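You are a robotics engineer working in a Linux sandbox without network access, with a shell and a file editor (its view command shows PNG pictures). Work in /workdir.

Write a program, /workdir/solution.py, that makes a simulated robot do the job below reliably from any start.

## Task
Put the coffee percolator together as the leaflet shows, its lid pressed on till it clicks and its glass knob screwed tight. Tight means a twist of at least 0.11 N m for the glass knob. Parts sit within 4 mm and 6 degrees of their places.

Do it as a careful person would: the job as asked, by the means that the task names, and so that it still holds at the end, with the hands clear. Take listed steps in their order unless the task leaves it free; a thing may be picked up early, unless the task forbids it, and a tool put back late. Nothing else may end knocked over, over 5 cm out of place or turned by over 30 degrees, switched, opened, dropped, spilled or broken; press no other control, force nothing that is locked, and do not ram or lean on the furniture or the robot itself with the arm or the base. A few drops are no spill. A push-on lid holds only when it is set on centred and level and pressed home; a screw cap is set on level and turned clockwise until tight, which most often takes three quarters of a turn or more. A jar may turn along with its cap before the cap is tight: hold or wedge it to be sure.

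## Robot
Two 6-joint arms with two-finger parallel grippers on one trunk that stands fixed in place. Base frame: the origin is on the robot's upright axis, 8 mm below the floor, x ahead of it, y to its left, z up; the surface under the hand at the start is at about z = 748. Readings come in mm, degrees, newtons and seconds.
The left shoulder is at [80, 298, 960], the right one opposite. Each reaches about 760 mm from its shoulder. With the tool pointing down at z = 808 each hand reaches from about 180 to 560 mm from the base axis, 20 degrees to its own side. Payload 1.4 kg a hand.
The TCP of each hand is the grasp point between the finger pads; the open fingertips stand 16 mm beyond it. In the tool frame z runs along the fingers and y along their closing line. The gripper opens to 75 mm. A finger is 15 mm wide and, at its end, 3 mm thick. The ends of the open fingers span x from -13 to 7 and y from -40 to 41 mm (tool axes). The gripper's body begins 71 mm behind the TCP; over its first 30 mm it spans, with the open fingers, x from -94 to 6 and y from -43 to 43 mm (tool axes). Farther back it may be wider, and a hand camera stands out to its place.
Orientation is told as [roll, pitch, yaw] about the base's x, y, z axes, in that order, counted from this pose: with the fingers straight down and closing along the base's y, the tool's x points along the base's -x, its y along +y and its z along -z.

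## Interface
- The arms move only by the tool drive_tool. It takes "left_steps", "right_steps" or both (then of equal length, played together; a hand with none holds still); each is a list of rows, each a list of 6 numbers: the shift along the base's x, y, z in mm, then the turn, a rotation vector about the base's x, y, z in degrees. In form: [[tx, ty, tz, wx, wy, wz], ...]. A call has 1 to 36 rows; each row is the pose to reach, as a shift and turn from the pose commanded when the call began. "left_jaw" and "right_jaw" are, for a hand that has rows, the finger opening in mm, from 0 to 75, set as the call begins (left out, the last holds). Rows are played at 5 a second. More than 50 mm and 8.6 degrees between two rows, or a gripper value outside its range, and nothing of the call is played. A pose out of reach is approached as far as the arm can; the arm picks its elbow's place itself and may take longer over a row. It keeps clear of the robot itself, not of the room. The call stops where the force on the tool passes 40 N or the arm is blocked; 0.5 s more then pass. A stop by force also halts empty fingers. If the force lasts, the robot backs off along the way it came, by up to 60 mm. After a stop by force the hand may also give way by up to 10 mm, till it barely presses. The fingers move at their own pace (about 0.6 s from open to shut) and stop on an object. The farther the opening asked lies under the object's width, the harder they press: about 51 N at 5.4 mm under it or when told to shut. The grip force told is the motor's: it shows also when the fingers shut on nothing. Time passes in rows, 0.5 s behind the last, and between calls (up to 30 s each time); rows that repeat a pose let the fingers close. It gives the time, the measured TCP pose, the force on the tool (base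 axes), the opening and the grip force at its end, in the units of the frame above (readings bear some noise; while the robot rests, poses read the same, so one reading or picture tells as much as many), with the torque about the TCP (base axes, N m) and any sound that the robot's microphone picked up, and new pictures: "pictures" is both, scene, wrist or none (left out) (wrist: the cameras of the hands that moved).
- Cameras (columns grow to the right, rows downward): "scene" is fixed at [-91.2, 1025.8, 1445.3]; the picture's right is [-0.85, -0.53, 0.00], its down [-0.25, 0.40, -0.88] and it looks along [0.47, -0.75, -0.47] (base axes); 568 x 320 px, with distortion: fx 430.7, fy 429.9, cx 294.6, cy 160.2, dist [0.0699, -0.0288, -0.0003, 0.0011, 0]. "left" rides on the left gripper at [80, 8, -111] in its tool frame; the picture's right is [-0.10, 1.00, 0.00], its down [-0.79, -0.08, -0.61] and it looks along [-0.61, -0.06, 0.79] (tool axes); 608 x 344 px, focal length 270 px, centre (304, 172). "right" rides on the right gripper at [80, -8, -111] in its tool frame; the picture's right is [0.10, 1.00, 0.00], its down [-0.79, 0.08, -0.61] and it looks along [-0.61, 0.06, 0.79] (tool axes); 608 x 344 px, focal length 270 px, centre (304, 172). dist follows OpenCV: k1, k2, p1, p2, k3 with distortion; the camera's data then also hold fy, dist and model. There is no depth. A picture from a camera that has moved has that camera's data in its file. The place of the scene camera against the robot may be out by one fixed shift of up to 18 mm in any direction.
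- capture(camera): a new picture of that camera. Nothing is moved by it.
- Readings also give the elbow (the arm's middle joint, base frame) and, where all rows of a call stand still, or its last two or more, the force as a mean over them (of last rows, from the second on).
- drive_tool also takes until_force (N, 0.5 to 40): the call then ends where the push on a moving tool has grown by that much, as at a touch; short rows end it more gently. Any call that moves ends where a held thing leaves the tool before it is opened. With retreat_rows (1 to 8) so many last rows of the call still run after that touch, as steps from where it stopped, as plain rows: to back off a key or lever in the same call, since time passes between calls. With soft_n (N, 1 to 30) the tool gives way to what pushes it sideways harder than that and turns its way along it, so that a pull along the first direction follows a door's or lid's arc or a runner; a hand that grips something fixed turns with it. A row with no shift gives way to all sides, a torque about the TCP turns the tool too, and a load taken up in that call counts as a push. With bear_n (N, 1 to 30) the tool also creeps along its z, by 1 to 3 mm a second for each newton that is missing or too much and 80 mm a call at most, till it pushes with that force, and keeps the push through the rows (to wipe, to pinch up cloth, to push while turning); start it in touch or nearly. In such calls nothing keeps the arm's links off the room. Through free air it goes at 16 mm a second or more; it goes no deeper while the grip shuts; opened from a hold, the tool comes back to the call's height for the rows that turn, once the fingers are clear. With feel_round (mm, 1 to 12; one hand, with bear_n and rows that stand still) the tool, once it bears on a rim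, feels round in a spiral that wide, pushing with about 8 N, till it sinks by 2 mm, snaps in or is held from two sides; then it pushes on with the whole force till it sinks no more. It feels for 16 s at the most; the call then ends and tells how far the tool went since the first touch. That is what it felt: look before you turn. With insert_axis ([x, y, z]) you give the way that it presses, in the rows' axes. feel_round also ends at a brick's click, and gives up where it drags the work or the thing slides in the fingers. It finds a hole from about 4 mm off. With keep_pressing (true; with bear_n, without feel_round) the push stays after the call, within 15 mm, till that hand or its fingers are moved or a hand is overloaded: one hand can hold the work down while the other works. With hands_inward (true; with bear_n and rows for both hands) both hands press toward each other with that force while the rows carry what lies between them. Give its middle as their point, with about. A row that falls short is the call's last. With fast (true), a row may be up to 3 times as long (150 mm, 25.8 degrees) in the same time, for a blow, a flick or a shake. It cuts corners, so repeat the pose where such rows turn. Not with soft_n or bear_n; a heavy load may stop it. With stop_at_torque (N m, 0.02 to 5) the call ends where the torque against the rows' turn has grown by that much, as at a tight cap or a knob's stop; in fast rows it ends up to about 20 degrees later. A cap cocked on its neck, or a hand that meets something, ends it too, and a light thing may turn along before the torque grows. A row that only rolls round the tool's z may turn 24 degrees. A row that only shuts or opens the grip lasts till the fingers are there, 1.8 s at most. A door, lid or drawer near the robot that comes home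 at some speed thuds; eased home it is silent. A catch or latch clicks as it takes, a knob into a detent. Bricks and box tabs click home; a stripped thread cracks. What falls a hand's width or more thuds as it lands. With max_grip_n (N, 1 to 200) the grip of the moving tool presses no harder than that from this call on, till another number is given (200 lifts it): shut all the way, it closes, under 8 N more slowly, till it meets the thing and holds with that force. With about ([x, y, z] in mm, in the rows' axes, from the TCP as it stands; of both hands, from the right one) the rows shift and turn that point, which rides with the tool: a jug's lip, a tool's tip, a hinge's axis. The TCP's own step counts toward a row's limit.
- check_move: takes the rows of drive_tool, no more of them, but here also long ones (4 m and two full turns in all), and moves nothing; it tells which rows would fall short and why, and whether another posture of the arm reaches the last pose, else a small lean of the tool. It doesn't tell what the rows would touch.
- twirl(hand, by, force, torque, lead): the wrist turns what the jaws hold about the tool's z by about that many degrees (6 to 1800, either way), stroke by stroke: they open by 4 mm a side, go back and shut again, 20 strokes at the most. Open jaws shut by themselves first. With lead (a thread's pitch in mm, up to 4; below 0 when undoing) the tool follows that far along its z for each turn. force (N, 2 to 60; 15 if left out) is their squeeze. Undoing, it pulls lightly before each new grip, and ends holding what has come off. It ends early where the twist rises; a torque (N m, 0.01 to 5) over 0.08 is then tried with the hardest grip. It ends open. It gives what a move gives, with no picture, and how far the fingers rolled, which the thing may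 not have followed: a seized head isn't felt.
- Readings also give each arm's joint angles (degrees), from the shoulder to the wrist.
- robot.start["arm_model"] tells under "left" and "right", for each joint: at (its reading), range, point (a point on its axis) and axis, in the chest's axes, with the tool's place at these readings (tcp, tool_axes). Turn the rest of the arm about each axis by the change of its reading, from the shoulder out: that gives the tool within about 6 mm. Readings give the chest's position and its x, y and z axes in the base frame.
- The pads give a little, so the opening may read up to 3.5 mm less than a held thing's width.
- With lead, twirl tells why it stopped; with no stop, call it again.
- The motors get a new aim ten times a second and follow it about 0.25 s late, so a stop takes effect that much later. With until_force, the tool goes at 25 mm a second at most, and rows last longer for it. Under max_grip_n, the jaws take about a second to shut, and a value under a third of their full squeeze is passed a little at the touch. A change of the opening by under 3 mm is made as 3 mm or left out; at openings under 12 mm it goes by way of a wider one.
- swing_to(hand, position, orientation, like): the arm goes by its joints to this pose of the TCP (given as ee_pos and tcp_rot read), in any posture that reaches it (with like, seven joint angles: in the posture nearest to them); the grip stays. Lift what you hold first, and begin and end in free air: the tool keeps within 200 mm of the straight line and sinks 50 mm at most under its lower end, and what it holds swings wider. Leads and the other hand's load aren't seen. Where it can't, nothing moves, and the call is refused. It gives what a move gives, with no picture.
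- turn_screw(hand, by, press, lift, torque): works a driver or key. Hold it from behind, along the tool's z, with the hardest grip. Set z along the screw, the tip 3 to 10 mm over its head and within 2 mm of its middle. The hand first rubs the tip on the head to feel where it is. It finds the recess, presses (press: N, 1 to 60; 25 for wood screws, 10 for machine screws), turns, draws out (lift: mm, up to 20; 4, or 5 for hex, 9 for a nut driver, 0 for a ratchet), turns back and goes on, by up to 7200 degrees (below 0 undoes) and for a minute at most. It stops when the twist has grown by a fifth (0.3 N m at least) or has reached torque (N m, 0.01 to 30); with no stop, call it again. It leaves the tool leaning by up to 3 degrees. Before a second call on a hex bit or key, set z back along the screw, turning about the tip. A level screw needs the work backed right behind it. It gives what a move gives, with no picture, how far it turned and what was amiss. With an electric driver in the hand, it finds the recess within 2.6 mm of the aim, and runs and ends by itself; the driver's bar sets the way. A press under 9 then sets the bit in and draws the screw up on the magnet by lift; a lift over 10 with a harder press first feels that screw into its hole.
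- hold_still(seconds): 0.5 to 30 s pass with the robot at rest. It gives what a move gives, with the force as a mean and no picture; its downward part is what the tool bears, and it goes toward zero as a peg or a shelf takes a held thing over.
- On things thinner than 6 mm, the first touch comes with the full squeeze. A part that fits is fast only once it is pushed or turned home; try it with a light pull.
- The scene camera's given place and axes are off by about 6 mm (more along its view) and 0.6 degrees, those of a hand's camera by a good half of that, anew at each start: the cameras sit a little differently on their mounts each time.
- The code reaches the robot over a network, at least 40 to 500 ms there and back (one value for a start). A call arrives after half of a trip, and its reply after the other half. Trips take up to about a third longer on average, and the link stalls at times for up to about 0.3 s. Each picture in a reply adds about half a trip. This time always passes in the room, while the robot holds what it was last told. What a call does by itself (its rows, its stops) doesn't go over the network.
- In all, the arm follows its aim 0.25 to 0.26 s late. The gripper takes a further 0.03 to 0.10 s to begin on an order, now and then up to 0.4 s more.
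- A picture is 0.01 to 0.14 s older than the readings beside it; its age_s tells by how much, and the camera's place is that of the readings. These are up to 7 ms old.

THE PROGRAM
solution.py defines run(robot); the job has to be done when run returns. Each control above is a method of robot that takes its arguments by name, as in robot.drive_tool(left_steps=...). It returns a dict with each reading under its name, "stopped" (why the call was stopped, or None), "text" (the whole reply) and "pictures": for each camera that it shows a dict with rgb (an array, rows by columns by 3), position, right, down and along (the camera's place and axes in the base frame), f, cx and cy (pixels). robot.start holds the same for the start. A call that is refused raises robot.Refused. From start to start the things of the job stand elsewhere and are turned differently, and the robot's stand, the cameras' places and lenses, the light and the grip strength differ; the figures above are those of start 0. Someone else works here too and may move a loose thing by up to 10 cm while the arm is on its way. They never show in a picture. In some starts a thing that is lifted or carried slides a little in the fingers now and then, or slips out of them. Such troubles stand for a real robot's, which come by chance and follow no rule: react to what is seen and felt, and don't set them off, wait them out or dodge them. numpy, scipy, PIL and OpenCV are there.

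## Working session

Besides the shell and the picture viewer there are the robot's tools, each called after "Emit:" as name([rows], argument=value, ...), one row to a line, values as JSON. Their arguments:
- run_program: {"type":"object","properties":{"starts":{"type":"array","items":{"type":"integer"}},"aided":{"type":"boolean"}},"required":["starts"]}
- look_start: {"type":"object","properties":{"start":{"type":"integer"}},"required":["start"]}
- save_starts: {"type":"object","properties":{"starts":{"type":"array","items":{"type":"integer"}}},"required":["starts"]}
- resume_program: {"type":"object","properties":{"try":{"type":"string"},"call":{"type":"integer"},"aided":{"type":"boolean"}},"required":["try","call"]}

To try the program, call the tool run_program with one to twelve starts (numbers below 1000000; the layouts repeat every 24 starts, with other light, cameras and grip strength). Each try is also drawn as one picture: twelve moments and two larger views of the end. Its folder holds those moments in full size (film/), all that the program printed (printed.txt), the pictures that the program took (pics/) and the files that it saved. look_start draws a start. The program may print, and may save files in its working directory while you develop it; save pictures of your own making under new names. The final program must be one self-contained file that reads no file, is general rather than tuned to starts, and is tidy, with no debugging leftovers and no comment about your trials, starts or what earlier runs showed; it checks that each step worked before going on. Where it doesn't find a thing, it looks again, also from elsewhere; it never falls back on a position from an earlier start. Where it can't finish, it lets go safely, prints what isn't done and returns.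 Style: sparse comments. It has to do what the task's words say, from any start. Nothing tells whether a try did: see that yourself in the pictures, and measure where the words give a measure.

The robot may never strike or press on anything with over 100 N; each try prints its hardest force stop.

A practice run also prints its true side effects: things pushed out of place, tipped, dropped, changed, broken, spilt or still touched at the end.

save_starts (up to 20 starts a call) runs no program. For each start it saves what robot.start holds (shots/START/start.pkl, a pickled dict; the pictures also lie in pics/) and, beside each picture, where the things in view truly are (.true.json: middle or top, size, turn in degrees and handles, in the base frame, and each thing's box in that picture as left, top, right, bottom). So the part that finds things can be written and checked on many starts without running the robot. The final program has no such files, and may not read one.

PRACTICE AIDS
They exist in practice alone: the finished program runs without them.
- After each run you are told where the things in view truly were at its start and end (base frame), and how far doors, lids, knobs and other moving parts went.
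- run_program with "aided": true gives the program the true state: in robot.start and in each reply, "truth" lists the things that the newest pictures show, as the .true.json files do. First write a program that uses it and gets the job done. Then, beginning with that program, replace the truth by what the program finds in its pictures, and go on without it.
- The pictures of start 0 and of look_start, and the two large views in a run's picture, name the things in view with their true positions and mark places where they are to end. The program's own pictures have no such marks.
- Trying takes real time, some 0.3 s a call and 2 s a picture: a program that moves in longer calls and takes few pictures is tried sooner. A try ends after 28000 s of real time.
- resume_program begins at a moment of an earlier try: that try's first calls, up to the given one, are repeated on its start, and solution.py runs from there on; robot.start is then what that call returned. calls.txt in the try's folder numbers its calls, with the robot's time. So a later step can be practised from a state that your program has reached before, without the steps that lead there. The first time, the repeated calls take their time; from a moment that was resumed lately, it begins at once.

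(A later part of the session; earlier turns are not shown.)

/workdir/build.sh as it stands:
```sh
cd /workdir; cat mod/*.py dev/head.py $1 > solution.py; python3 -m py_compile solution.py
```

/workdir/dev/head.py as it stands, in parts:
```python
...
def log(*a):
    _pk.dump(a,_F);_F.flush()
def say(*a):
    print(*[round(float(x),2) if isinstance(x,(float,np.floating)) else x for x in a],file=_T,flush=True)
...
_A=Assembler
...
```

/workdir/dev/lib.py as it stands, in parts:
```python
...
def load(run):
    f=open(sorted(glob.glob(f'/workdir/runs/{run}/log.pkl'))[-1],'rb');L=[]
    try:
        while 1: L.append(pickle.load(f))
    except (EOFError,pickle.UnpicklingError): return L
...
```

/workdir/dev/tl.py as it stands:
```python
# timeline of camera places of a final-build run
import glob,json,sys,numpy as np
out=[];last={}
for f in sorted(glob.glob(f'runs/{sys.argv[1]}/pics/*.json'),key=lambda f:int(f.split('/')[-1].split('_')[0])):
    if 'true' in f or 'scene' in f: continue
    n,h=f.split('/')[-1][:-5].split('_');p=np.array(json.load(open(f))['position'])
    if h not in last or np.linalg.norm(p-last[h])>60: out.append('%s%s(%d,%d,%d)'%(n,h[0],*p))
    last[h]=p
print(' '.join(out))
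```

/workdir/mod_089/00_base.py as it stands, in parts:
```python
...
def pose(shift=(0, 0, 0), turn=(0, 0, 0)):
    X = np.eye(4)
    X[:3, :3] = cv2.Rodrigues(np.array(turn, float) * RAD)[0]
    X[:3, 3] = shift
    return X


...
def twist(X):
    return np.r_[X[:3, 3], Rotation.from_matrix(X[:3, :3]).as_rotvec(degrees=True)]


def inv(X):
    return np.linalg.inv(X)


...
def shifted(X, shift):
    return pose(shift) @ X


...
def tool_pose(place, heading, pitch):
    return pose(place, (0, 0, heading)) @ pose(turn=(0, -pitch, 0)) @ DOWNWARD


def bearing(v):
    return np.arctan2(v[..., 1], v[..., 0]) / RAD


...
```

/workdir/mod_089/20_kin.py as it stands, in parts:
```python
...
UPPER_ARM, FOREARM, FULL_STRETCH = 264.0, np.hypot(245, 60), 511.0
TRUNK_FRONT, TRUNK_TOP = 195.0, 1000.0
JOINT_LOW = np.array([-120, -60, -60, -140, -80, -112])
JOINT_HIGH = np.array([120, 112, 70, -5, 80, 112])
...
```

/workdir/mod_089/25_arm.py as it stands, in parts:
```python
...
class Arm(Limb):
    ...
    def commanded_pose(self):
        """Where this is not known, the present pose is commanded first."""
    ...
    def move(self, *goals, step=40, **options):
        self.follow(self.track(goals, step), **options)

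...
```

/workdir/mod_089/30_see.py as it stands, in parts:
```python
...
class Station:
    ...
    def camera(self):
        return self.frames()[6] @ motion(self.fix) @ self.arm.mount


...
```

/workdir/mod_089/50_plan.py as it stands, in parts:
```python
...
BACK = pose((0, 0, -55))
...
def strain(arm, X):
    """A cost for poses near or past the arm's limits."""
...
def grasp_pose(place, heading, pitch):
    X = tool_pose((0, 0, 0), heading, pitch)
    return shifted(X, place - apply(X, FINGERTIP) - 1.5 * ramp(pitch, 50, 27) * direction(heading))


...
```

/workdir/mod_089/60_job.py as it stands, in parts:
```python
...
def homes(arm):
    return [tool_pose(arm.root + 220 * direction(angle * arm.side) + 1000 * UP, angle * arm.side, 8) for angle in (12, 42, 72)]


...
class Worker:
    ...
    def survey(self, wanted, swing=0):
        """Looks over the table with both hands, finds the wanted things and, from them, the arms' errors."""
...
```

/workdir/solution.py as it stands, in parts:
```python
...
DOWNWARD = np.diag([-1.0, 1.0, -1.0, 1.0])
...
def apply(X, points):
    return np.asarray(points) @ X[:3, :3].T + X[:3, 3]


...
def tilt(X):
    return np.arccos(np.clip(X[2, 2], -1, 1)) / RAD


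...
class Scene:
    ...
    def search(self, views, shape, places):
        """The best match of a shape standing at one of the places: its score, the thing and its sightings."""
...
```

```bash
cd /workdir; python3 -m dev.rk 2234 2029 2054 2202 573 2207 2>&1 | cut -c1-250; python3 - <<'E'
from dev.variants import *
for s in (2234,2029,2054,2202,573,2207,1098,1042,81,129):
    T=lay(s);print(s,{k.split()[-1]:tuple(int(v) for v in T[k]['centre'][:2]) for k in names if k in T})
import glob
ran={}
for d in glob.glob('runs/*_start*'):
    if int(d[5:8])>=51: ran.setdefault(int(d.split('start')[1])%24,[]).append(int(d.split('start')[1]))
E
```

```text
2234 pot:r39>550,-120 ste:r72>420,40 sea:l26>480,80 pot[522, 645] eye 369/0.19  18s
     
2029 pot:l45>400,170 pot[364, 580] eye 369/0.32  10s
     
2054 pot:r45>550,-60 pot[545, 608] eye 369/0.10  9s
     
2202 pot:l39>480,10 fil:l26>330,-120 bas:l57>530,120 pot[510, 522] eye 369/0.25  19s
     
573 pot:r39>400,-100 lid:l48>370,-290 pot[394, 524] eye 369/0.12  14s
     
2207 pot:r39>530,10 pot[552, 563] eye 369/0.15  9s
     
2234 {'pot': (564, -103), 'stem': (728, -33), 'spring': (279, -102), 'basket': (661, 182), 'filter': (508, 68), 'plate': (506, -232), 'ring': (606, 96), 'lid': (390, -145), 'knob': (448, -23)}
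2029 {'pot': (648, 9), 'stem': (680, 183), 'spring': (381, 74), 'basket': (523, 219), 'filter': (375, 321), 'plate': (659, -163), 'ring': (385, -38), 'lid': (485, -193), 'knob': (490, 22)}
2054 {'pot': (655, -105), 'stem': (632, 183), 'spring': (450, -8), 'basket': (550, 55), 'filter': (431, 200), 'plate': (673, -287), 'ring': (424, -101), 'lid': (441, -235), 'knob': (408, 98)}
2202 {'pot': (502, 38), 'stem': (697, -53), 'spring': (535, 184), 'basket': (746, 127), 'filter': (627, 192), 'plate': (583, -243), 'ring': (669, -156), 'lid': (433, -165), 'knob': (384, -60)}
573 {'pot': (427, -268), 'stem': (648, -219), 'spring': (573, -345), 'basket': (591, -109), 'filter': (474, -3), 'plate': (325, -436), 'ring': (486, -440), 'lid': (194, -338), 'knob': (282, -211)}
2207 {'pot': (572, -52), 'stem': (704, 83), 'spring': (727, -202), 'basket': (584, 123), 'filter': (441, 208), 'plate': (609, -194), 'ring': (434, 52), 'lid': (431, -232), 'knob': (424, -76)}
1098 {'pot': (428, -59), 'stem': (630, 14), 'spring': (348, 68), 'basket': (537, 176), 'filter': (407, 137), 'plate': (683, -201), 'ring': (682, -79), 'lid': (523, -252), 'knob': (413, -212)}
1042 {'pot': (601, -184), 'stem': (695, -283), 'spring': (576, -32), 'basket': (702, 5), 'filter': (648, 129), 'plate': (558, -361), 'ring': (511, -80), 'lid': (414, -292), 'knob': (549, 17)}
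81 {'pot': (563, -59), 'stem': (458, 131), 'spring': (702, 57), 'basket': (305, -82), 'filter': (335, 120), 'plate': (585, -225), 'ring': (406, 3), 'lid': (359, -309), 'knob': (314, -179)}
129 {'pot': (510, 354), 'stem': (302, 414), 'basket': (344, 156), 'filter': (223, 319), 'plate': (643, 252), 'ring': (356, 286), 'lid': (543, 33), 'knob': (420, 93)}
```

```bash
cd /workdir && python3 dev/tl.py 089_start573 | tr ' ' '\n' | tail -62 | tr '\n' ' '; tail -5 dev/head.py; cat > dev/ck.py <<'E'
def run(robot):
    job=_A(robot);place=np.array([194,-338,747+22.])
    for arm in job.arms:
        arm.move(homes(arm)[0],jaw=48)
    def check(arm,X,tag):
        S=arm.commanded_pose()
        r=robot.check_move(**{arm.name+'_steps':[[*(X[:3,3]-S[:3,3]),*twist(X@inv(S))[3:]]]})
        say(arm.name,tag,'strain',round(float(strain(arm,X))),(X@arm.mount)[:3,3].round(),r['text'][:330].replace('\n',' '))
    L,R=job.arms
    R.move(homes(R)[2])
    L.move(tool_pose((330,-200,900),-65,48))
    for aside in (0,-24,-48):
      for pitch in (36,48,57):
        X=grasp_pose(place,bearing(place-L.root)+aside,pitch)
        check(L,X,(aside,pitch));check(L,X@BACK,'back')
    L.move(homes(L)[0]);R.move(tool_pose((330,-340,900),-10,0))
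    for aside in (0,40,-40,80):
      for pitch in (-10,-25,-40):
        X=grasp_pose(place,bearing(place-R.root)+aside,pitch)
        check(R,X,(aside,pitch));check(R,X@BACK,'back')
E
sh build.sh dev/ck.py
```

```text
219l(372,112,880) 229l(316,-5,1023) 230r(163,-262,1050) 269r(314,-168,1044) 270l(223,117,1049) 272r(215,-359,894) 281r(303,-172,1028) 305l(198,311,1097) 307l(195,209,1103) 310l(295,120,1087) 312l(353,286,1086) 314l(392,226,1063) 316l(177,339,1094) 318r(205,-315,1102) 320r(200,-220,1106) 322r(298,-131,1089) 324r(358,-287,1088) 327r(397,-233,1060) 329r(184,-340,1097) 333l(166,178,1104) 335l(242,65,1089) 337l(339,212,1086) 339l(363,144,1064) 342l(179,339,1094) 346r(174,-188,1106) 348r(250,-76,1089) 350r(344,-218,1087) 352r(370,-154,1060) 354r(186,-341,1097) 359r(312,-167,1045) 360l(224,118,1049) 363l(223,-86,887) 379l(372,90,884) 381l(268,-177,848) 389l(199,311,1099) 391l(210,242,1104) 393l(328,175,1089) 395l(348,348,1085) 397l(400,299,1062) 399l(179,338,1093) 401r(207,-315,1103) 403r(216,-251,1105) 405r(331,-185,1089) 407r(354,-351,1087) 409r(404,-304,1062) 412r(184,-340,1098) 416r(309,-167,1046) 417l(222,118,1051) 425l(199,310,1099) 427l(179,194,1104) 429l(270,92,1089) 431l(349,247,1088) 433l(381,183,1064) 435l(179,339,1093) 437r(206,-315,1102) 439r(191,-202,1106) 441r(279,-103,1087) 443r(354,-253,1085) 445r(386,-193,1062) 448r(185,-340,1097) 453r(313,-168,1045) 454l(221,118,1051) def _logged_look(self,arm):
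    view=_look(self,arm)
    log('view', arm.name, self.body.reply, [(a.errors.copy(), a.mount, a.table_tint) for a in self.arms], self.scene.table)
    return view
Worker.look=_logged_look
```

Emit:
run_program(starts=[573], aided=true)

```text
start 573: the program ran to its end; ended at 23 s after 50 calls; force stops 0; side effects: none; picture: runs/098_start573/film.png
truly, at the start (base frame, mm): percolator pot middle [427.0, -268.0, 822.0], turned -134.0 degrees; pump stem middle [648.0, -219.0, 826.0], turned -91.0 degrees; stem spring middle [573.0, -345.0, 757.0], turned 65.0 degrees; coffee basket middle [591.0, -109.0, 767.0], turned 32.0 degrees; mesh filter middle [474.0, -3.0, 764.0], turned 119.0 degrees; spreader plate middle [325.0, -436.0, 754.0], turned -43.0 degrees; seal ring middle [486.0, -440.0, 751.0], turned -72.0 degrees; percolator lid middle [194.0, -338.0, 766.0], turned 120.0 degrees; glass knob middle [282.0, -211.0, 763.0], turned -124.0 degrees; leaflet middle [626.0, -533.0, 880.0], turned -135.0 degrees; drip bowl middle [145.0, -680.0, 753.0], turned -138.0 degrees; large burner cap middle [57.0, -591.0, 751.0], turned -138.0 degrees
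truly, at the end (base frame, mm): percolator pot middle [427.0, -268.0, 822.0], turned -134.0 degrees; pump stem middle [648.0, -219.0, 826.0], turned -91.0 degrees; stem spring middle [573.0, -345.0, 757.0], turned 65.0 degrees; coffee basket middle [591.0, -109.0, 767.0], turned 32.0 degrees; mesh filter middle [474.0, -3.0, 764.0], turned 119.0 degrees; spreader plate middle [325.0, -436.0, 754.0], turned -43.0 degrees; seal ring middle [486.0, -440.0, 751.0], turned -72.0 degrees; percolator lid middle [194.0, -338.0, 766.0], turned 120.0 degrees; glass knob middle [282.0, -211.0, 763.0], turned -124.0 degrees; leaflet middle [626.0, -533.0, 880.0], turned -135.0 degrees; large burner cap middle [57.0, -591.0, 751.0], turned -138.0 degrees; drip bowl middle [145.0, -680.0, 753.0], turned -138.0 degrees
```

```bash
cd /workdir && cp final_089.py solution.py; cut -c1-260 runs/090_start573/log.txt
```

```text
cut: runs/090_start573/log.txt: No such file or directory
```

```bash
cd /workdir && head -2 runs/098_start573/log.txt; sed 's/would fall short//; s/another posture of the arm/AP/' runs/098_start573/log.txt | cut -c1-170
```

```text
left (0, 36) strain 1198 [ 173. -206.  828.] left hand would fall short: row 1 (row 1: the arm would meet the robot's body; short by 49.0 mm and 4.0 degrees; no clear posture reaches the last pose from here)
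left back strain 1070 [ 166. -174.  873.] left hand would fall short: row 1 (row 1: the arm would meet the robot's body; short by 26.0 mm and 3.0 degrees; no clear posture reaches the last pose from here)
left (0, 36) strain 1198 [ 173. -206.  828.] left hand : row 1 (row 1: the arm would meet the robot's body; short by 49.0 mm and 4.0 degrees; no clear posture reaches the
left back strain 1070 [ 166. -174.  873.] left hand : row 1 (row 1: the arm would meet the robot's body; short by 26.0 mm and 3.0 degrees; no clear posture reaches the la
left (0, 48) strain 1057 [ 171. -197.  799.] left hand : row 1 (row 1: the arm would meet the robot's body; short by 51.0 mm and 3.0 degrees; no clear posture reaches the
left back strain 1079 [ 163. -157.  836.] left hand : row 1 (row 1: the arm would meet the robot's body; short by 38.0 mm and 3.0 degrees; no clear posture reaches the la
left (0, 57) strain 1059 [ 171. -194.  777.] left hand : row 1 (row 1: the arm would meet the robot's body; short by 54.0 mm and 4.0 degrees; no clear posture reaches the
left back strain 1084 [ 161. -149.  807.] left hand : row 1 (row 1: the arm would meet the robot's body; short by 48.0 mm and 4.0 degrees; no clear posture reaches the la
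left (-24, 36) strain 1198 [ 229. -208.  828.] left hand : row 1 (row 1: the arm is stretched; short by 26.0 mm and 4.0 degrees; no clear posture reaches the last pose fr
left back strain 1018 [ 235. -177.  873.] every row is in reach
left (-24, 48) strain 0 [ 230. -200.  799.] left hand : row 1 (row 1: the arm would meet the robot's body; short by 22.0 mm and 4.0 degrees; no clear posture reaches the 
left back strain 0 [ 239. -160.  836.] every row is in reach
left (-24, 57) strain 0 [ 231. -197.  777.] left hand : row 1 (row 1: the arm would meet the robot's body; short by 19.0 mm and 3.0 degrees; no clear posture reaches the 
left back strain 0 [ 241. -152.  807.] every row is in reach
left (-48, 36) strain 1198 [ 278. -234.  828.] left hand : row 1 (row 1: the arm is stretched; short by 53.0 mm and 15.0 degrees; no clear posture reaches the last pose f
left back strain 1198 [ 297. -208.  873.] left hand : row 1 (row 1: the arm is stretched; short by 33.0 mm and 12.0 degrees; no clear posture reaches the last pose from h
left (-48, 48) strain 1198 [ 283. -227.  799.] left hand : row 1 (row 1: the arm is stretched; short by 16.0 mm and 4.0 degrees; no clear posture reaches the last pose fr
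left back strain 1066 [ 307. -194.  836.] every row is in reach
left (-48, 57) strain 12 [ 285. -224.  777.] every row is in reach
left back strain 0 [ 312. -187.  807.] every row is in reach
right (0, -10) strain 1147 [ 142. -331.  905.] every row is in reach
right back strain 1104 [ 152. -333.  960.] every row is in reach
right (0, -25) strain 1042 [ 178. -341.  914.] every row is in reach
right back strain 9 [ 200. -347.  964.] every row is in reach
right (0, -40) strain 1 [ 214. -351.  912.] every row is in reach
right back strain 0 [ 248. -361.  954.] every row is in reach
right (40, -10) strain 1120 [ 150. -366.  905.] every row is in reach
right back strain 1091 [ 159. -362.  960.] every row is in reach
right (40, -25) strain 1031 [ 184. -351.  914.] every row is in reach
right back strain 5 [ 205. -341.  964.] every row is in reach
right (40, -40) strain 0 [ 218. -335.  912.] every row is in reach
right back strain 0 [ 250. -321.  954.] every row is in reach
right (-40, -10) strain 1090 [ 159. -299.  905.] every row is in reach
right back strain 1075 [ 164. -307.  960.] every row is in reach
right (-40, -25) strain 1038 [ 180. -330.  914.] every row is in reach
right back strain 1017 [ 193. -349.  964.] every row is in reach
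right (-40, -40) strain 8 [ 201. -361.  912.] every row is in reach
right back strain 0 [ 221. -391.  954.] every row is in reach
right (80, -10) strain 1077 [ 178. -388.  905.] right hand : row 1 (row 1: the arm would meet the robot's body; short by 11.0 mm and 4.0 degrees; no clear posture reaches
right back strain 1034 [ 182. -379.  960.] every row is in reach
right (80, -25) strain 1015 [ 194. -354.  914.] every row is in reach
right back strain 5 [ 204. -333.  964.] every row is in reach
right (80, -40) strain 2 [ 211. -320.  912.] every row is in reach
right back strain 0 [ 226. -288.  954.] every row is in reach
```

```bash
cd /workdir && (SEED=3 python3 -m dev.rk $(python3 -c "
from dev.variants import *
print(*[v[2][0] for l in range(24) for v in V[l]])") > sim_a.txt 2>&1); python3 - <<'E'
from dev.ed import sub
sub('50','''    camera = (X @ arm.mount)[..., :3, 3] - errors[0, :3]
    past = np.max([np.maximum(JOINT_LOW - q, q - JOINT_HIGH).max(-1) * 4, stretch - FULL_STRETCH, 200 - stretch,
                   np.minimum(TRUNK_FRONT - camera[..., 0], TRUNK_TOP - camera[..., 2])], 0)''','''    camera, palm = ((X @ part)[..., :3, 3] - errors[0, :3] for part in (arm.mount, PALM))
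    inside = np.minimum(TRUNK_FRONT - np.minimum(camera, palm - PALM_RADIUS)[..., 0], TRUNK_TOP - camera[..., 2])
    past = np.max([np.maximum(JOINT_LOW - q, q - JOINT_HIGH).max(-1) * 4, stretch - FULL_STRETCH, 200 - stretch, inside], 0)''')
sub('50','BACK = pose((0, 0, -55))','PALM, PALM_RADIUS = pose((-44, 0, -100)), 33\nBACK = pose((0, 0, -55))')
E
grep -c . sim_a.txt; grep 'FAIL' sim_a.txt | cut -c1-200
```

```text
118
529 ste:r42>500,-190 FAIL the stem is out of reach pot[763, 771] eye 0/0.00  7s
1031 pot:r42>530,-50 FAIL the stem is out of reach pot[532, 586] eye 0/0.00  7s
```

```bash
cd /workdir && for k in 1 2 3 4 5; do SEED=$k python3 -m dev.rk 573 129 2>&1 | cut -c1-250; done
```

```text
573 pot:r39>400,-100 kno:r14>420,-340 lid:l59>340,-270 pot[394, 524] eye 369/0.14  21s
     lid min 53 n7
129 pot:l39>490,200 fil:r56>360,140 pot[441, 659] eye 370/0.16  16s
     filter min 34 n48
573 pot:r39>400,-100 kno:l24>490,10 lid:l59>350,-300 pot[394, 524] eye 370/0.14  19s
     lid min 45 n13
129 pot:l39>490,200 fil:r49>360,140 pot[441, 659] eye 369/0.16  16s
     filter min 32 n78
573 pot:r39>400,-100 kno:l24>490,10 lid:l59>350,-300 pot[394, 524] eye 370/0.12  18s
     lid min 41 n24
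129 pot:l39>490,200 fil:r52>360,140 pot[441, 659] eye 370/0.16  16s
     filter min 33 n74
573 pot:r39>400,-100 kno:l24>490,10 lid:l59>350,-300 pot[394, 524] eye 370/0.14  18s
     lid min 47 n16
129 pot:l39>490,200 fil:r48>350,150 pot[441, 659] eye 370/0.16  15s
     filter min 35 n76
573 pot:r39>400,-100 kno:r14>420,-340 lid:l58>560,-100 pot[394, 524] eye 369/0.12  21s
     lid min 37 n26
129 pot:l39>490,200 fil:r49>360,140 pot[441, 659] eye 370/0.16  16s
     filter min 34 n76
```

```bash
cd /workdir && python3 - <<'E'
from dev.ed import sub
sub('70','self.survey(missing)','self.survey(missing, SWINGS[2])')
sub('70','enumerate((0, 0, -14, 12, -7))','enumerate(SWINGS)')
sub('70','LID_LEAN = 5.0','SWINGS = (0, 0, -14, 12, -7)\nLID_LEAN = 5.0')
E
(SEED=3 python3 -m dev.rk $(python3 -c "
from dev.variants import *
print(*[v[2][0] for l in range(24) for v in V[l]])") > sim_b.txt 2>&1); diff <(sed 's/ [0-9]*s$//' sim_a.txt) <(sed 's/ [0-9]*s$//' sim_b.txt) | grep '^[<>]' | cut -c1-190
```

```text
< 129 pot:l39>490,200 fil:r45>360,140 pot[441, 659] eye 370/0.16 
<      filter min 32 n106
> 129 pot:l39>490,200 fil:r52>360,140 pot[441, 659] eye 370/0.16 
>      filter min 33 n74
< 573 pot:r39>400,-100 lid:l48>370,-290 pot[394, 524] eye 370/0.12 
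<      
> 573 pot:r39>400,-100 kno:l24>490,10 lid:l59>350,-300 pot[394, 524] eye 370/0.12 
>      lid min 41 n24
```

```bash
cd /workdir && python3 -c "
from dev.variants import *
print([v[2] for v in V[21]])"; sh build.sh
```

```text
[[21, 1101, 2133, 2181], [69, 1029, 1053, 1077, 2085, 2109, 2205, 2229, 2253], [573, 2061, 2157], [1125, 2037]]
```

Emit:
run_program(starts=[573,129,2234,2202], aided=true)

```text
start 573: the program ran to its end; ended at 1047 s after 813 calls; force stops 0; side effects: none; picture: runs/099_start573/film.png
truly, at the start (base frame, mm): percolator pot middle [427.0, -268.0, 822.0], turned -134.0 degrees; pump stem middle [648.0, -219.0, 826.0], turned -91.0 degrees; stem spring middle [573.0, -345.0, 757.0], turned 65.0 degrees; coffee basket middle [591.0, -109.0, 767.0], turned 32.0 degrees; mesh filter middle [474.0, -3.0, 764.0], turned 119.0 degrees; spreader plate middle [325.0, -436.0, 754.0], turned -43.0 degrees; seal ring middle [486.0, -440.0, 751.0], turned -72.0 degrees; percolator lid middle [194.0, -338.0, 766.0], turned 120.0 degrees; glass knob middle [282.0, -211.0, 763.0], turned -124.0 degrees; leaflet middle [626.0, -533.0, 880.0], turned -135.0 degrees; drip bowl middle [145.0, -680.0, 753.0], turned -138.0 degrees; large burner cap middle [57.0, -591.0, 751.0], turned -138.0 degrees
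truly, at the end (base frame, mm): percolator pot middle [396.0, -118.0, 822.0], turned -88.0 degrees; pump stem middle [394.0, -106.0, 830.0], turned -72.0 degrees; spreader plate middle [394.0, -106.0, 884.0], turned 26.0 degrees; seal ring middle [486.0, -440.0, 751.0], turned -72.0 degrees; percolator lid middle [194.0, -338.0, 766.0], turned 120.0 degrees; glass knob middle [486.0, 7.0, 763.0], turned -91.0 degrees; large burner cap middle [57.0, -591.0, 751.0], turned -138.0 degrees; leaflet middle [626.0, -533.0, 880.0], turned -135.0 degrees; drip bowl middle [145.0, -680.0, 753.0], turned -138.0 degrees
Setback: the lid is out of reach
Setback: the fingers missed the lid
Setback: the fingers missed the lid
Setback: the lid was not found
Setback: the lid was not found
Not fitted: lid, seal ring, knob

start 129: the program ran to its end; ended at 835 s after 545 calls; force stops 0; side effects: none; picture: runs/099_start129/film.png
truly, at the start (base frame, mm): percolator pot middle [510.0, 354.0, 808.0], turned -111.0 degrees; pump stem middle [302.0, 414.0, 812.0], turned 25.0 degrees; coffee basket middle [344.0, 156.0, 753.0], turned -61.0 degrees; mesh filter middle [223.0, 319.0, 750.0], turned -42.0 degrees; spreader plate middle [643.0, 252.0, 740.0], turned 129.0 degrees; seal ring middle [356.0, 286.0, 737.0], turned 46.0 degrees; percolator lid middle [543.0, 33.0, 752.0], turned -149.0 degrees; glass knob middle [420.0, 93.0, 749.0], turned -63.0 degrees; panel cover middle [245.0, 578.0, 765.0], turned 43.0 degrees; cover thumb nut middle [79.0, 499.0, 739.0], turned -47.0 degrees; rubber grommet middle [726.0, -154.0, 740.0], turned -47.0 degrees; rubber grommet middle [761.0, -192.0, 740.0], turned -47.0 degrees; burner thumb nut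 middle [800.0, -234.0, 739.0], turned -47.0 degrees
truly, at the end (base frame, mm): percolator pot middle [472.0, 211.0, 808.0], turned 159.0 degrees; spreader plate middle [482.0, 207.0, 870.0], turned 126.0 degrees; seal ring middle [484.0, 206.0, 899.0], turned 25.0 degrees; percolator lid middle [484.0, 207.0, 894.0], turned -166.0 degrees; glass knob middle [484.0, 207.0, 919.0], turned -85.0 degrees; panel cover middle [245.0, 578.0, 765.0], turned 43.0 degrees; cover thumb nut middle [79.0, 499.0, 739.0], turned -47.0 degrees
The percolator is assembled.

start 2234: the program ran to its end; ended at 1012 s after 630 calls; force stops 0; side effects: none; picture: runs/099_start2234/film.png
truly, at the start (base frame, mm): percolator pot middle [564.0, -103.0, 815.0], turned -36.0 degrees; pump stem middle [728.0, -33.0, 819.0], turned -68.0 degrees; stem spring middle [279.0, -102.0, 750.0], turned -121.0 degrees; coffee basket middle [661.0, 182.0, 760.0], turned -57.0 degrees; mesh filter middle [508.0, 68.0, 757.0], turned 139.0 degrees; spreader plate middle [506.0, -232.0, 747.0], turned -130.0 degrees; seal ring middle [606.0, 96.0, 744.0], turned -138.0 degrees; percolator lid middle [390.0, -145.0, 759.0], turned -128.0 degrees; glass knob middle [448.0, -23.0, 756.0], turned -35.0 degrees; pan support middle [226.0, -588.0, 772.0], turned -132.0 degrees; drip bowl middle [326.0, -478.0, 746.0], turned -132.0 degrees; large burner cap middle [231.0, -398.0, 744.0], turned -132.0 degrees; large flame ring middle [167.0, -460.0, 745.0], turned -132.0 degrees; rubber grommet middle [160.0, -349.0, 747.0], turned -132.0 degrees
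truly, at the end (base frame, mm): percolator pot middle [555.0, -124.0, 815.0], turned -24.0 degrees; seal ring middle [544.0, -119.0, 906.0], turned -156.0 degrees; percolator lid middle [543.0, -119.0, 901.0], turned -153.0 degrees; glass knob middle [543.0, -119.0, 926.0], turned -79.0 degrees; large burner cap middle [231.0, -398.0, 744.0], turned -132.0 degrees; rubber grommet middle [160.0, -349.0, 747.0], turned -132.0 degrees; drip bowl middle [326.0, -478.0, 746.0], turned -132.0 degrees; large flame ring middle [167.0, -460.0, 745.0], turned -132.0 degrees; pan support middle [226.0, -588.0, 772.0], turned -132.0 degrees; large burner head middle [108.0, -525.0, 751.0], turned -132.0 degrees
The percolator is assembled.

start 2202: the program ran to its end; ended at 934 s after 604 calls; force stops 0; side effects: none; picture: runs/099_start2202/film.png
truly, at the start (base frame, mm): percolator pot middle [502.0, 38.0, 823.0], turned -73.0 degrees; pump stem middle [697.0, -53.0, 827.0], turned -131.0 degrees; stem spring middle [535.0, 184.0, 758.0], turned 170.0 degrees; coffee basket middle [746.0, 127.0, 769.0], turned -134.0 degrees; mesh filter middle [627.0, 192.0, 765.0], turned -126.0 degrees; spreader plate middle [583.0, -243.0, 755.0], turned 110.0 degrees; seal ring middle [669.0, -156.0, 752.0], turned -64.0 degrees; percolator lid middle [433.0, -165.0, 767.0], turned -121.0 degrees; glass knob middle [384.0, -60.0, 764.0], turned -125.0 degrees; pan support middle [310.0, -588.0, 780.0], turned -129.0 degrees; large flame ring middle [243.0, -463.0, 753.0], turned -129.0 degrees; large burner cap middle [302.0, -397.0, 752.0], turned -129.0 degrees; rubber grommet middle [196.0, -393.0, 755.0], turned -129.0 degrees; large burner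 head middle [188.0, -532.0, 759.0], turned -129.0 degrees; rubber grommet middle [229.0, -352.0, 755.0], turned -129.0 degrees; burner thumb nut middle [161.0, -438.0, 754.0], turned -129.0 degrees
truly, at the end (base frame, mm): percolator pot middle [472.0, -1.0, 823.0], turned -80.0 degrees; seal ring middle [470.0, 11.0, 915.0], turned -46.0 degrees; percolator lid middle [470.0, 12.0, 910.0], turned -113.0 degrees; glass knob middle [470.0, 12.0, 934.0], turned -145.0 degrees; rubber grommet middle [229.0, -352.0, 755.0], turned -129.0 degrees; large burner cap middle [302.0, -397.0, 752.0], turned -129.0 degrees; rubber grommet middle [196.0, -393.0, 755.0], turned -129.0 degrees; large flame ring middle [243.0, -463.0, 753.0], turned -129.0 degrees; burner thumb nut middle [161.0, -438.0, 754.0], turned -129.0 degrees; drip bowl middle [403.0, -471.0, 755.0], turned -129.0 degrees; pan support middle [310.0, -588.0, 780.0], turned -129.0 degrees; large burner head middle [188.0, -532.0, 759.0], turned -129.0 degrees
Setback: the filter is not where it was
The percolator is assembled.
```

```bash
cd /workdir && cp final_089.py solution.py; grep -n 'find lid' runs/099_start573/log.txt | cut -c1-100; sed -n '/== ck [0-9]* lid/,$p' runs/099_start573/log.txt | grep -v 'find\|fallen?\|^  ! ' | cut -c1-170 | head -42; grep '^  ! ' runs/099_start573/log.txt | cut -c1-250 | sed -n '1p;5p;20p'
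```

```text
4:  find lid 0.12 [ 200.45 -329.44  746.28] 0.38
33:  find lid 0.29 [ 195.42 -335.76  746.88] 0.71
55:  find lid 0.16 [ 196.29 -335.49  746.94] 0.66
66:  find lid 0.14 [ 196.26 -334.5   746.95] 0.67
122:  find lid 0.14 [ 195.81 -334.93  746.55] 0.69
214:  find lid 0.29 [ 196.04 -335.54  746.56] 0.71
311:  find lid 0.04 [ 493.95 -569.36  746.55] 0.23
318:  find lid 0.2 [ 196.32 -335.13  746.61] 0.69
== ck 386 lid 561.7
SETBACK the lid is out of reach
table 746.73 handle 273 ([396.0, -118.0, 822.0], [747.0, 897.0], 'yaw', -88.0, 'tilt', 0)
== ck 412 lid 599.1
#80#81 seat plat [ -1.7  -0.4 128.9] t0.3 [(0.78, 49), (0.83, 16)] T[ -1.5  -1.3 130. ] t0 
rearrange? knob 364.04 6.95
knob left cost 6.95 pitch 24.0 h 3.5 t 609.7
#82 pick [(0.73, 129)] [ 4.13 -3.99  0.9 ] [ 13.76 -23.42 -52.73]
#83 pick [(0.74, 129), (0.47, 185)] [ 4.76 -4.6   0.26] [ 0.74  0.21 -0.85]
 grip 40.0 21.2
 stand 155.85 [490.    10.   760.73] 31.36 3
#84 confirm [(0.75, 132)] [ 2.24 -1.17 -0.26] ([486.0, 7.0, 763.0], [747.0, 778.0], 'yaw', -91.0, 'tilt', 0)
rearrange? lid 1177.95 88.83
lid left cost 88.67 pitch 63.0 h 27 t 648.1
#85 pick [(0.71, 226)] [ 3.12 -1.69  3.69] [-27.71 -44.37 -16.91]
#86 pick [(0.76, 228), (0.7, 208)] [ 2.55 -2.83  3.47] [ -4.73 -15.66  -8.72]
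#87 pick [(0.76, 227), (0.69, 208)] [ 2.53 -2.98  3.48] [ -4.8  -15.82  -8.7 ]
#88 pick [(0.77, 227), (0.68, 208)] [ 2.47 -3.13  3.49] [ -4.93 -15.98  -8.7 ]
#89 pick [(0.77, 227), (0.68, 208)] [ 2.39 -3.21  3.48] [ -5.02 -16.07  -8.7 ]
 grip 0.0 12.7
SETBACK the fingers missed the lid
table 746.75 handle 273 ([396.0, -118.0, 822.0], [747.0, 897.0], 'yaw', -88.0, 'tilt', 0)
== ck 610 lid 811.8
#90#91 seat plat [ -1.8  -0.4 129.1] t0.1 [(0.76, 64), (0.82, 15)] T[ -1.5  -1.3 130. ] t0 
rearrange? lid 1178.41 89.24
lid left cost 88.8 pitch 63.0 h 27 t 849.5
#92 pick [(0.71, 228)] [ 2.66 -1.88  2.93] [-27.48 -42.3  -19.41]
#93 pick [(0.7, 230), (0.72, 214)] [ 2.33 -2.47  2.77] [ -6.22  -9.98 -12.09]
#94 pick [(0.71, 230), (0.74, 214)] [ 2.31 -2.35  2.78] [ -5.94  -9.97 -12.09]
#95 pick [(0.71, 230), (0.73, 214)] [ 2.36 -2.31  2.78] [ -6.19  -9.92 -12.  ]
#96 pick [(0.71, 230), (0.74, 214)] [ 2.38 -2.28  2.78] [ -6.17  -9.99 -12.  ]
 grip 0.0 12.1
SETBACK the fingers missed the lid
table 746.81 handle 273 ([396.0, -118.0, 822.0], [747.0, 897.0], 'yaw', -88.0, 'tilt', 0)
== ck 789 lid 1011.9
SETBACK the lid was not found
table 746.62 handle 273 ([396.0, -118.0, 822.0], [747.0, 897.0], 'yaw', -88.0, 'tilt', 0)
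== ck 813 lid 1046.6
SETBACK the lid was not found
END ['stem', 'spring', 'basket', 'filter', 'plate'] 1046.6 813
  ! 440 left hand out of reach, approached as far as the arm can: row 5 (row 5: the arm would meet the robot's body; short by 13.0 mm and 2.0 degrees)
  ! 448 left hand out of reach, approached as far as the arm can: row 1 (row 1: the arm would meet the robot's body; short by 49.0 mm and 3.0 degrees)
  ! 479 left hand out of reach, approached as far as the arm can: row 1 (row 1: the arm would meet the robot's body; short by 55.0 mm and 4.0 degrees)
```

```bash
cd /workdir && cat > dev/ck.py <<'E'
def run(robot):
    import re
    job=_A(robot);rng=np.random.default_rng(0)
    for arm in job.arms:
        arm.move(homes(arm)[0],jaw=48)
    def check(arm,X):
        S=arm.commanded_pose();row=lambda X:[*(X[:3,3]-S[:3,3]),*twist(X@inv(S))[3:]]
        r=robot.check_move(**{arm.name+'_steps':[row(shifted(X,(150,0,0))),row(X)]})
        log('ck',arm.side,X,r['text'])
    L,R=job.arms
    R.move(homes(R)[2])
    L.move(tool_pose((330,-100,900),-55,45))
    for k in range(220):
        place=np.array([150,rng.uniform(-340,400) if k%2 else rng.uniform(-340,-200),rng.uniform(755,790) if k%3 else rng.uniform(790,950)])
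        X=grasp_pose(place,bearing(place+(80,0,0)-L.root)+rng.uniform(-55,40),rng.uniform(15,65) if place[1]>-200 else rng.uniform(45,65))
        check(L,X)
E
sh build.sh dev/ck.py
```

```text
(no output)
```

Emit:
run_program(starts=[573], aided=true)

```text
start 573: the program ran to its end; ended at 26 s after 226 calls; force stops 0; side effects: none; picture: runs/100_start573/film.png
truly, at the start (base frame, mm): percolator pot middle [427.0, -268.0, 822.0], turned -134.0 degrees; pump stem middle [648.0, -219.0, 826.0], turned -91.0 degrees; stem spring middle [573.0, -345.0, 757.0], turned 65.0 degrees; coffee basket middle [591.0, -109.0, 767.0], turned 32.0 degrees; mesh filter middle [474.0, -3.0, 764.0], turned 119.0 degrees; spreader plate middle [325.0, -436.0, 754.0], turned -43.0 degrees; seal ring middle [486.0, -440.0, 751.0], turned -72.0 degrees; percolator lid middle [194.0, -338.0, 766.0], turned 120.0 degrees; glass knob middle [282.0, -211.0, 763.0], turned -124.0 degrees; leaflet middle [626.0, -533.0, 880.0], turned -135.0 degrees; drip bowl middle [145.0, -680.0, 753.0], turned -138.0 degrees; large burner cap middle [57.0, -591.0, 751.0], turned -138.0 degrees
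truly, at the end (base frame, mm): percolator pot middle [427.0, -268.0, 822.0], turned -134.0 degrees; pump stem middle [648.0, -219.0, 826.0], turned -91.0 degrees; stem spring middle [573.0, -345.0, 757.0], turned 65.0 degrees; coffee basket middle [591.0, -109.0, 767.0], turned 32.0 degrees; mesh filter middle [474.0, -3.0, 764.0], turned 119.0 degrees; spreader plate middle [325.0, -436.0, 754.0], turned -43.0 degrees; seal ring middle [486.0, -440.0, 751.0], turned -72.0 degrees; percolator lid middle [194.0, -338.0, 766.0], turned 120.0 degrees; glass knob middle [282.0, -211.0, 763.0], turned -124.0 degrees; large burner cap middle [57.0, -591.0, 751.0], turned -138.0 degrees; drip bowl middle [145.0, -680.0, 753.0], turned -138.0 degrees; rubber grommet middle [-47.0, -571.0, 754.0], turned -138.0 degrees; large flame ring middle [-12.0, -647.0, 752.0], turned -138.0 degrees; burner thumb nut middle [-89.0, -609.0, 753.0], turned -138.0 degrees; pan support middle [35.0, -780.0, 779.0], turned -138.0 degrees; large burner head middle [-77.0, -707.0, 758.0], turned -138.0 degrees
```

```bash
cd /workdir && cp final_089.py solution.py; cat > dev/body.py <<'E'
from dev.lib import *
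import re
f=open(sorted(glob.glob('runs/1*_start573/log.pkl'))[0],'rb');D=[];n=0
while 1:
    try:l=pickle.load(f)
    except EOFError:break
    if l[0]!='ck':continue
    n+=1
    m=re.search(r"short: row 2 \(row 2: the arm would meet the robot's body; short by ([\d.]+) mm and ([\d.]+) deg",l[3])
    if m: D.append((shifted(l[2],(float(m[1]),0,0)),float(m[2])))
if __name__=='__main__':
    print(n,len(D))
    X=np.array([d[0] for d in D]);o=np.argsort(X[:,1,3])
    for k in o[::max(1,len(o)//40)]:
        x=X[k];print(x[:3,3].round(),'deg',D[k][1],'head',round(bearing(x[:3,2])),'p',round(tilt(x@DOWNWARD)),'cam',apply(x,np.array([80,8,-111])).round(),'palm',apply(x,np.array([-44,0,-100])).round(),'wrist',apply(x,np.array([-44,0,-166])).round())
E
python3 -m dev.body
```

```text
220 155
[ 214. -331.  776.] deg 0.0 head -90 p 53 cam [ 222. -194.  780.] palm [ 214. -278.  872.] wrist [ 214. -226.  912.]
[ 212. -323.  799.] deg 0.0 head -94 p 52 cam [ 228. -187.  806.] palm [ 215. -272.  896.] wrist [ 218. -221.  937.]
[ 212. -321.  770.] deg 0.0 head -102 p 53 cam [ 248. -189.  773.] palm [ 223. -269.  865.] wrist [ 234. -218.  905.]
[ 203. -319.  788.] deg 0.0 head -112 p 60 cam [ 260. -196.  774.] palm [ 227. -259.  876.] wrist [ 248. -205.  909.]
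[ 213. -314.  783.] deg 0.0 head -94 p 50 cam [ 230. -179.  793.] palm [ 216. -266.  881.] wrist [ 220. -216.  924.]
[ 222. -313.  795.] deg 0.0 head -80 p 51 cam [ 205. -178.  802.] palm [ 213. -264.  892.] wrist [ 204. -213.  934.]
[ 221. -310.  898.] deg 0.0 head -39 p 59 cam [ 120. -218.  885.] palm [ 172. -270.  986.] wrist [ 127. -235. 1020.]
[ 205. -299.  770.] deg 0.0 head -112 p 60 cam [ 264. -176.  755.] palm [ 230. -238.  857.] wrist [ 251. -185.  890.]
[ 235. -295.  774.] deg 0.0 head -62 p 62 cam [ 178. -171.  756.] palm [ 203. -235.  860.] wrist [ 175. -184.  891.]
[ 277. -289.  773.] deg 0.0 head -35 p 63 cam [ 171. -205.  752.] palm [ 220. -249.  858.] wrist [ 172. -215.  887.]
[ 193. -287.  865.] deg 0.0 head -82 p 54 cam [ 182. -151.  864.] palm [ 185. -232.  959.] wrist [ 178. -179.  997.]
[ 287. -285.  782.] deg 0.0 head -39 p 49 cam [ 187. -192.  794.] palm [ 251. -255.  881.] wrist [ 213. -224.  924.]
[ 221. -276.  783.] deg 0.0 head -82 p 65 cam [ 211. -141.  758.] palm [ 211. -205.  866.] wrist [ 203. -146.  894.]
[ 208. -271.  799.] deg 0.0 head -107 p 46 cam [ 254. -143.  818.] palm [ 220. -231.  900.] wrist [ 233. -185.  945.]
[ 285. -264.  796.] deg 0.0 head -42 p 55 cam [ 187. -167.  795.] palm [ 243. -227.  890.] wrist [ 202. -191.  928.]
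[ 200. -261.  797.] deg 0.0 head -120 p 57 cam [ 274. -146.  791.] palm [ 229. -209.  889.] wrist [ 256. -162.  925.]
[ 280. -256.  788.] deg 0.0 head -43 p 47 cam [ 186. -158.  805.] palm [ 249. -227.  888.] wrist [ 213. -195.  933.]
[ 224. -252.  781.] deg 0.0 head -72 p 52 cam [ 189. -120.  787.] palm [ 208. -204.  878.] wrist [ 192. -155.  919.]
[ 204. -250.  794.] deg 0.0 head -115 p 51 cam [ 269. -130.  801.] palm [ 226. -205.  891.] wrist [ 248. -158.  933.]
[ 215. -249.  791.] deg 0.0 head -89 p 57 cam [ 220. -113.  784.] palm [ 213. -189.  882.] wrist [ 212. -134.  918.]
[ 206. -245.  802.] deg 0.0 head -112 p 48 cam [ 263. -122.  817.] palm [ 222. -204.  901.] wrist [ 240. -158.  946.]
[ 227. -245.  781.] deg 0.0 head -68 p 50 cam [ 184. -115.  791.] palm [ 209. -200.  879.] wrist [ 190. -153.  921.]
[ 222. -243.  818.] deg 0.0 head -77 p 48 cam [ 200. -108.  832.] palm [ 212. -199.  917.] wrist [ 201. -151.  961.]
[ 272. -237.  776.] deg 0.0 head -35 p 58 cam [ 165. -152.  766.] palm [ 221. -201.  866.] wrist [ 175. -169.  900.]
[ 224. -230.  798.] deg 0.0 head -72 p 48 cam [188. -99. 814.] palm [ 210. -188.  898.] wrist [ 194. -142.  943.]
[ 211. -229.  774.] deg 0.0 head -101 p 60 cam [244. -97. 761.] palm [ 223. -166.  862.] wrist [ 234. -110.  896.]
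[ 198. -225.  798.] deg 0.0 head -114 p 60 cam [ 262. -104.  785.] palm [ 225. -166.  886.] wrist [ 248. -114.  919.]
[ 208. -223.  792.] deg 0.0 head -109 p 47 cam [260. -97. 808.] palm [ 223. -182.  892.] wrist [ 238. -136.  937.]
[ 213. -218.  770.] deg 0.0 head -92 p 54 cam [225. -82. 770.] palm [ 215. -163.  864.] wrist [ 216. -109.  903.]
[ 221. -211.  793.] deg 0.0 head -80 p 48 cam [204. -76. 807.] palm [ 213. -167.  892.] wrist [ 204. -118.  936.]
[ 203. -211.  791.] deg 0.0 head -108 p 59 cam [254. -84. 780.] palm [ 223. -151.  880.] wrist [241. -98. 914.]
[ 256. -207.  786.] deg 0.0 head -55 p 55 cam [184. -91. 784.] palm [ 224. -161.  879.] wrist [ 193. -117.  917.]
[ 201. -201.  811.] deg 0.0 head -120 p 46 cam [276. -88. 831.] palm [ 222. -166.  912.] wrist [ 245. -125.  958.]
[ 218. -195.  774.] deg 0.0 head -83 p 53 cam [210. -58. 777.] palm [ 212. -142.  869.] wrist [206. -90. 909.]
[ 217. -183.  794.] deg 0.0 head -78 p 24 cam [201. -65. 862.] palm [ 216. -182.  903.] wrist [ 211. -155.  963.]
[ 276. -147.  780.] deg 0.0 head -40 p 26 cam [189. -63. 844.] palm [ 273. -144.  890.] wrist [ 250. -125.  949.]
[ 271. -101.  776.] deg 0.0 head -39 p 56 cam [169.  -9. 772.] palm [226. -65. 869.] wrist [183. -31. 906.]
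[220. -75. 798.] deg 0.0 head -64 p 25 cam [176.  37. 864.] palm [219. -72. 907.] wrist [207. -47. 967.]
[198. -35. 838.] deg 0.0 head -110 p 44 cam [251.  89. 862.] palm [211.   1. 940.] wrist [227.  44. 988.]
[240. -16. 798.] deg 0.0 head -59 p 31 cam [181.  96. 852.] palm [233.  -4. 907.] wrist [215.  25. 963.]
[279.  14. 856.] deg 0.0 head -45 p 57 cam [189. 117. 849.] palm [237.  57. 947.] wrist [198.  96. 983.]
[212.  49. 770.] deg 0.0 head -96 p 59 cam [235. 183. 758.] palm [219. 112. 859.] wrist [225. 168. 892.]
[214.  81. 791.] deg 0.0 head -89 p 41 cam [221. 215. 822.] palm [214. 114. 896.] wrist [213. 158. 945.]
[269. 135. 795.] deg 0.0 head -47 p 34 cam [187. 234. 842.] palm [255. 149. 903.] wrist [230. 176. 957.]
[220. 162. 785.] deg 0.0 head -82 p 48 cam [210. 298. 800.] palm [214. 207. 885.] wrist [208. 256. 929.]
[197. 182. 858.] deg 0.0 head -75 p 49 cam [169. 316. 871.] palm [185. 227. 957.] wrist [ 172.  274. 1000.]
[220. 224. 819.] deg 0.0 head -44 p 31 cam [135. 317. 872.] palm [210. 234. 927.] wrist [185. 258. 984.]
[283. 269. 786.] deg 0.0 head -38 p 29 cam [190. 352. 844.] palm [275. 275. 895.] wrist [250. 295. 952.]
[282. 302. 845.] deg 0.0 head -43 p 49 cam [187. 400. 859.] palm [248. 333. 944.] wrist [212. 366. 988.]
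[296. 309. 774.] deg 0.0 head -20 p 23 cam [189. 357. 846.] palm [298. 308. 883.] wrist [274. 317. 944.]
[228. 335. 805.] deg 0.0 head 33 p 21 cam [128. 279. 880.] palm [233. 337. 914.] wrist [213. 324. 976.]
[216. 359. 827.] deg 0.0 head 46 p 18 cam [134. 285. 908.] palm [224. 366. 936.] wrist [210. 352. 999.]
```

```bash
cd /workdir && python3 - <<'E'
import glob,re,collections
for f in sorted(glob.glob('runs/*/log.txt')):
    if int(f[5:8])<46: continue
    out=[]
    for l in open(f):
        m=re.search(r'find ([a-z ]+) ([\d.]+) \[(.*)\] ([\d.]+)',l)
        if m and m[1]!='spring' and .1<float(m[2])<=.22 and float(m[4])>.55: out.append('%s %s/%s(%s)'%(m[1],m[2],m[4],','.join(str(round(float(x))) for x in m[3].split()[:2])))
    if out: print(f[5:-8],*out[:4])
E
grep -n -A28 '^def likeness' mod/30_see.py
```

```text
056_start506 pot 0.22/0.79(489,405) pot 0.21/0.74(488,404) pot 0.22/0.77(489,405)
087_start9 pot 0.2/0.59(339,274)
088_start177 plate 0.11/0.68(846,101)
099_start573 lid 0.16/0.66(196,-335) lid 0.14/0.67(196,-334) lid 0.14/0.69(196,-335) lid 0.2/0.69(196,-335)
372:def likeness(views, shape, places, others=()):
373-    """How well an upright shape at each of the places fits the views, from 0 to about 1."""
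374-    sums, counts = sum(view.votes(shape, places, view.without(others)) for view in views)
375-    edges, colour, around = np.maximum(sums, 0) / (counts + 0.15)
376-    return 2 * edges * (0.05 + 0.95 * colour) * (0.3 + 0.7 * around)
377-
378-
379-def likely_places(views, shape, places):
380-    """Those places at which at least one view, and a fair share of all, shows the shape's colour."""
381-    hits, seen = np.zeros((2, len(places)))
382-    for view in views:
383-        at = view.index(view.pixels(places + shape.skin.mean(0)))
384-        size = int(shape.radius * 1.3) | 1
385-        hits += view.clear[at] & (cv2.blur(view.layers[shape.colour].astype("u1"), (size, size))[at] > 15)
386-        seen += view.clear[at]
387-    return places[hits > 0.3 * seen]
388-
389-
390-def peaks(places, scores, count, apart):
391-    found = []
392-    scores = scores.copy()
393-    while len(found) < count and len(scores) and scores.max() > 0:
394-        found.append(places[scores.argmax()])
395-        scores[norm(places - found[-1], axis=1) < apart] = 0
396-    return found
397-
398-
```

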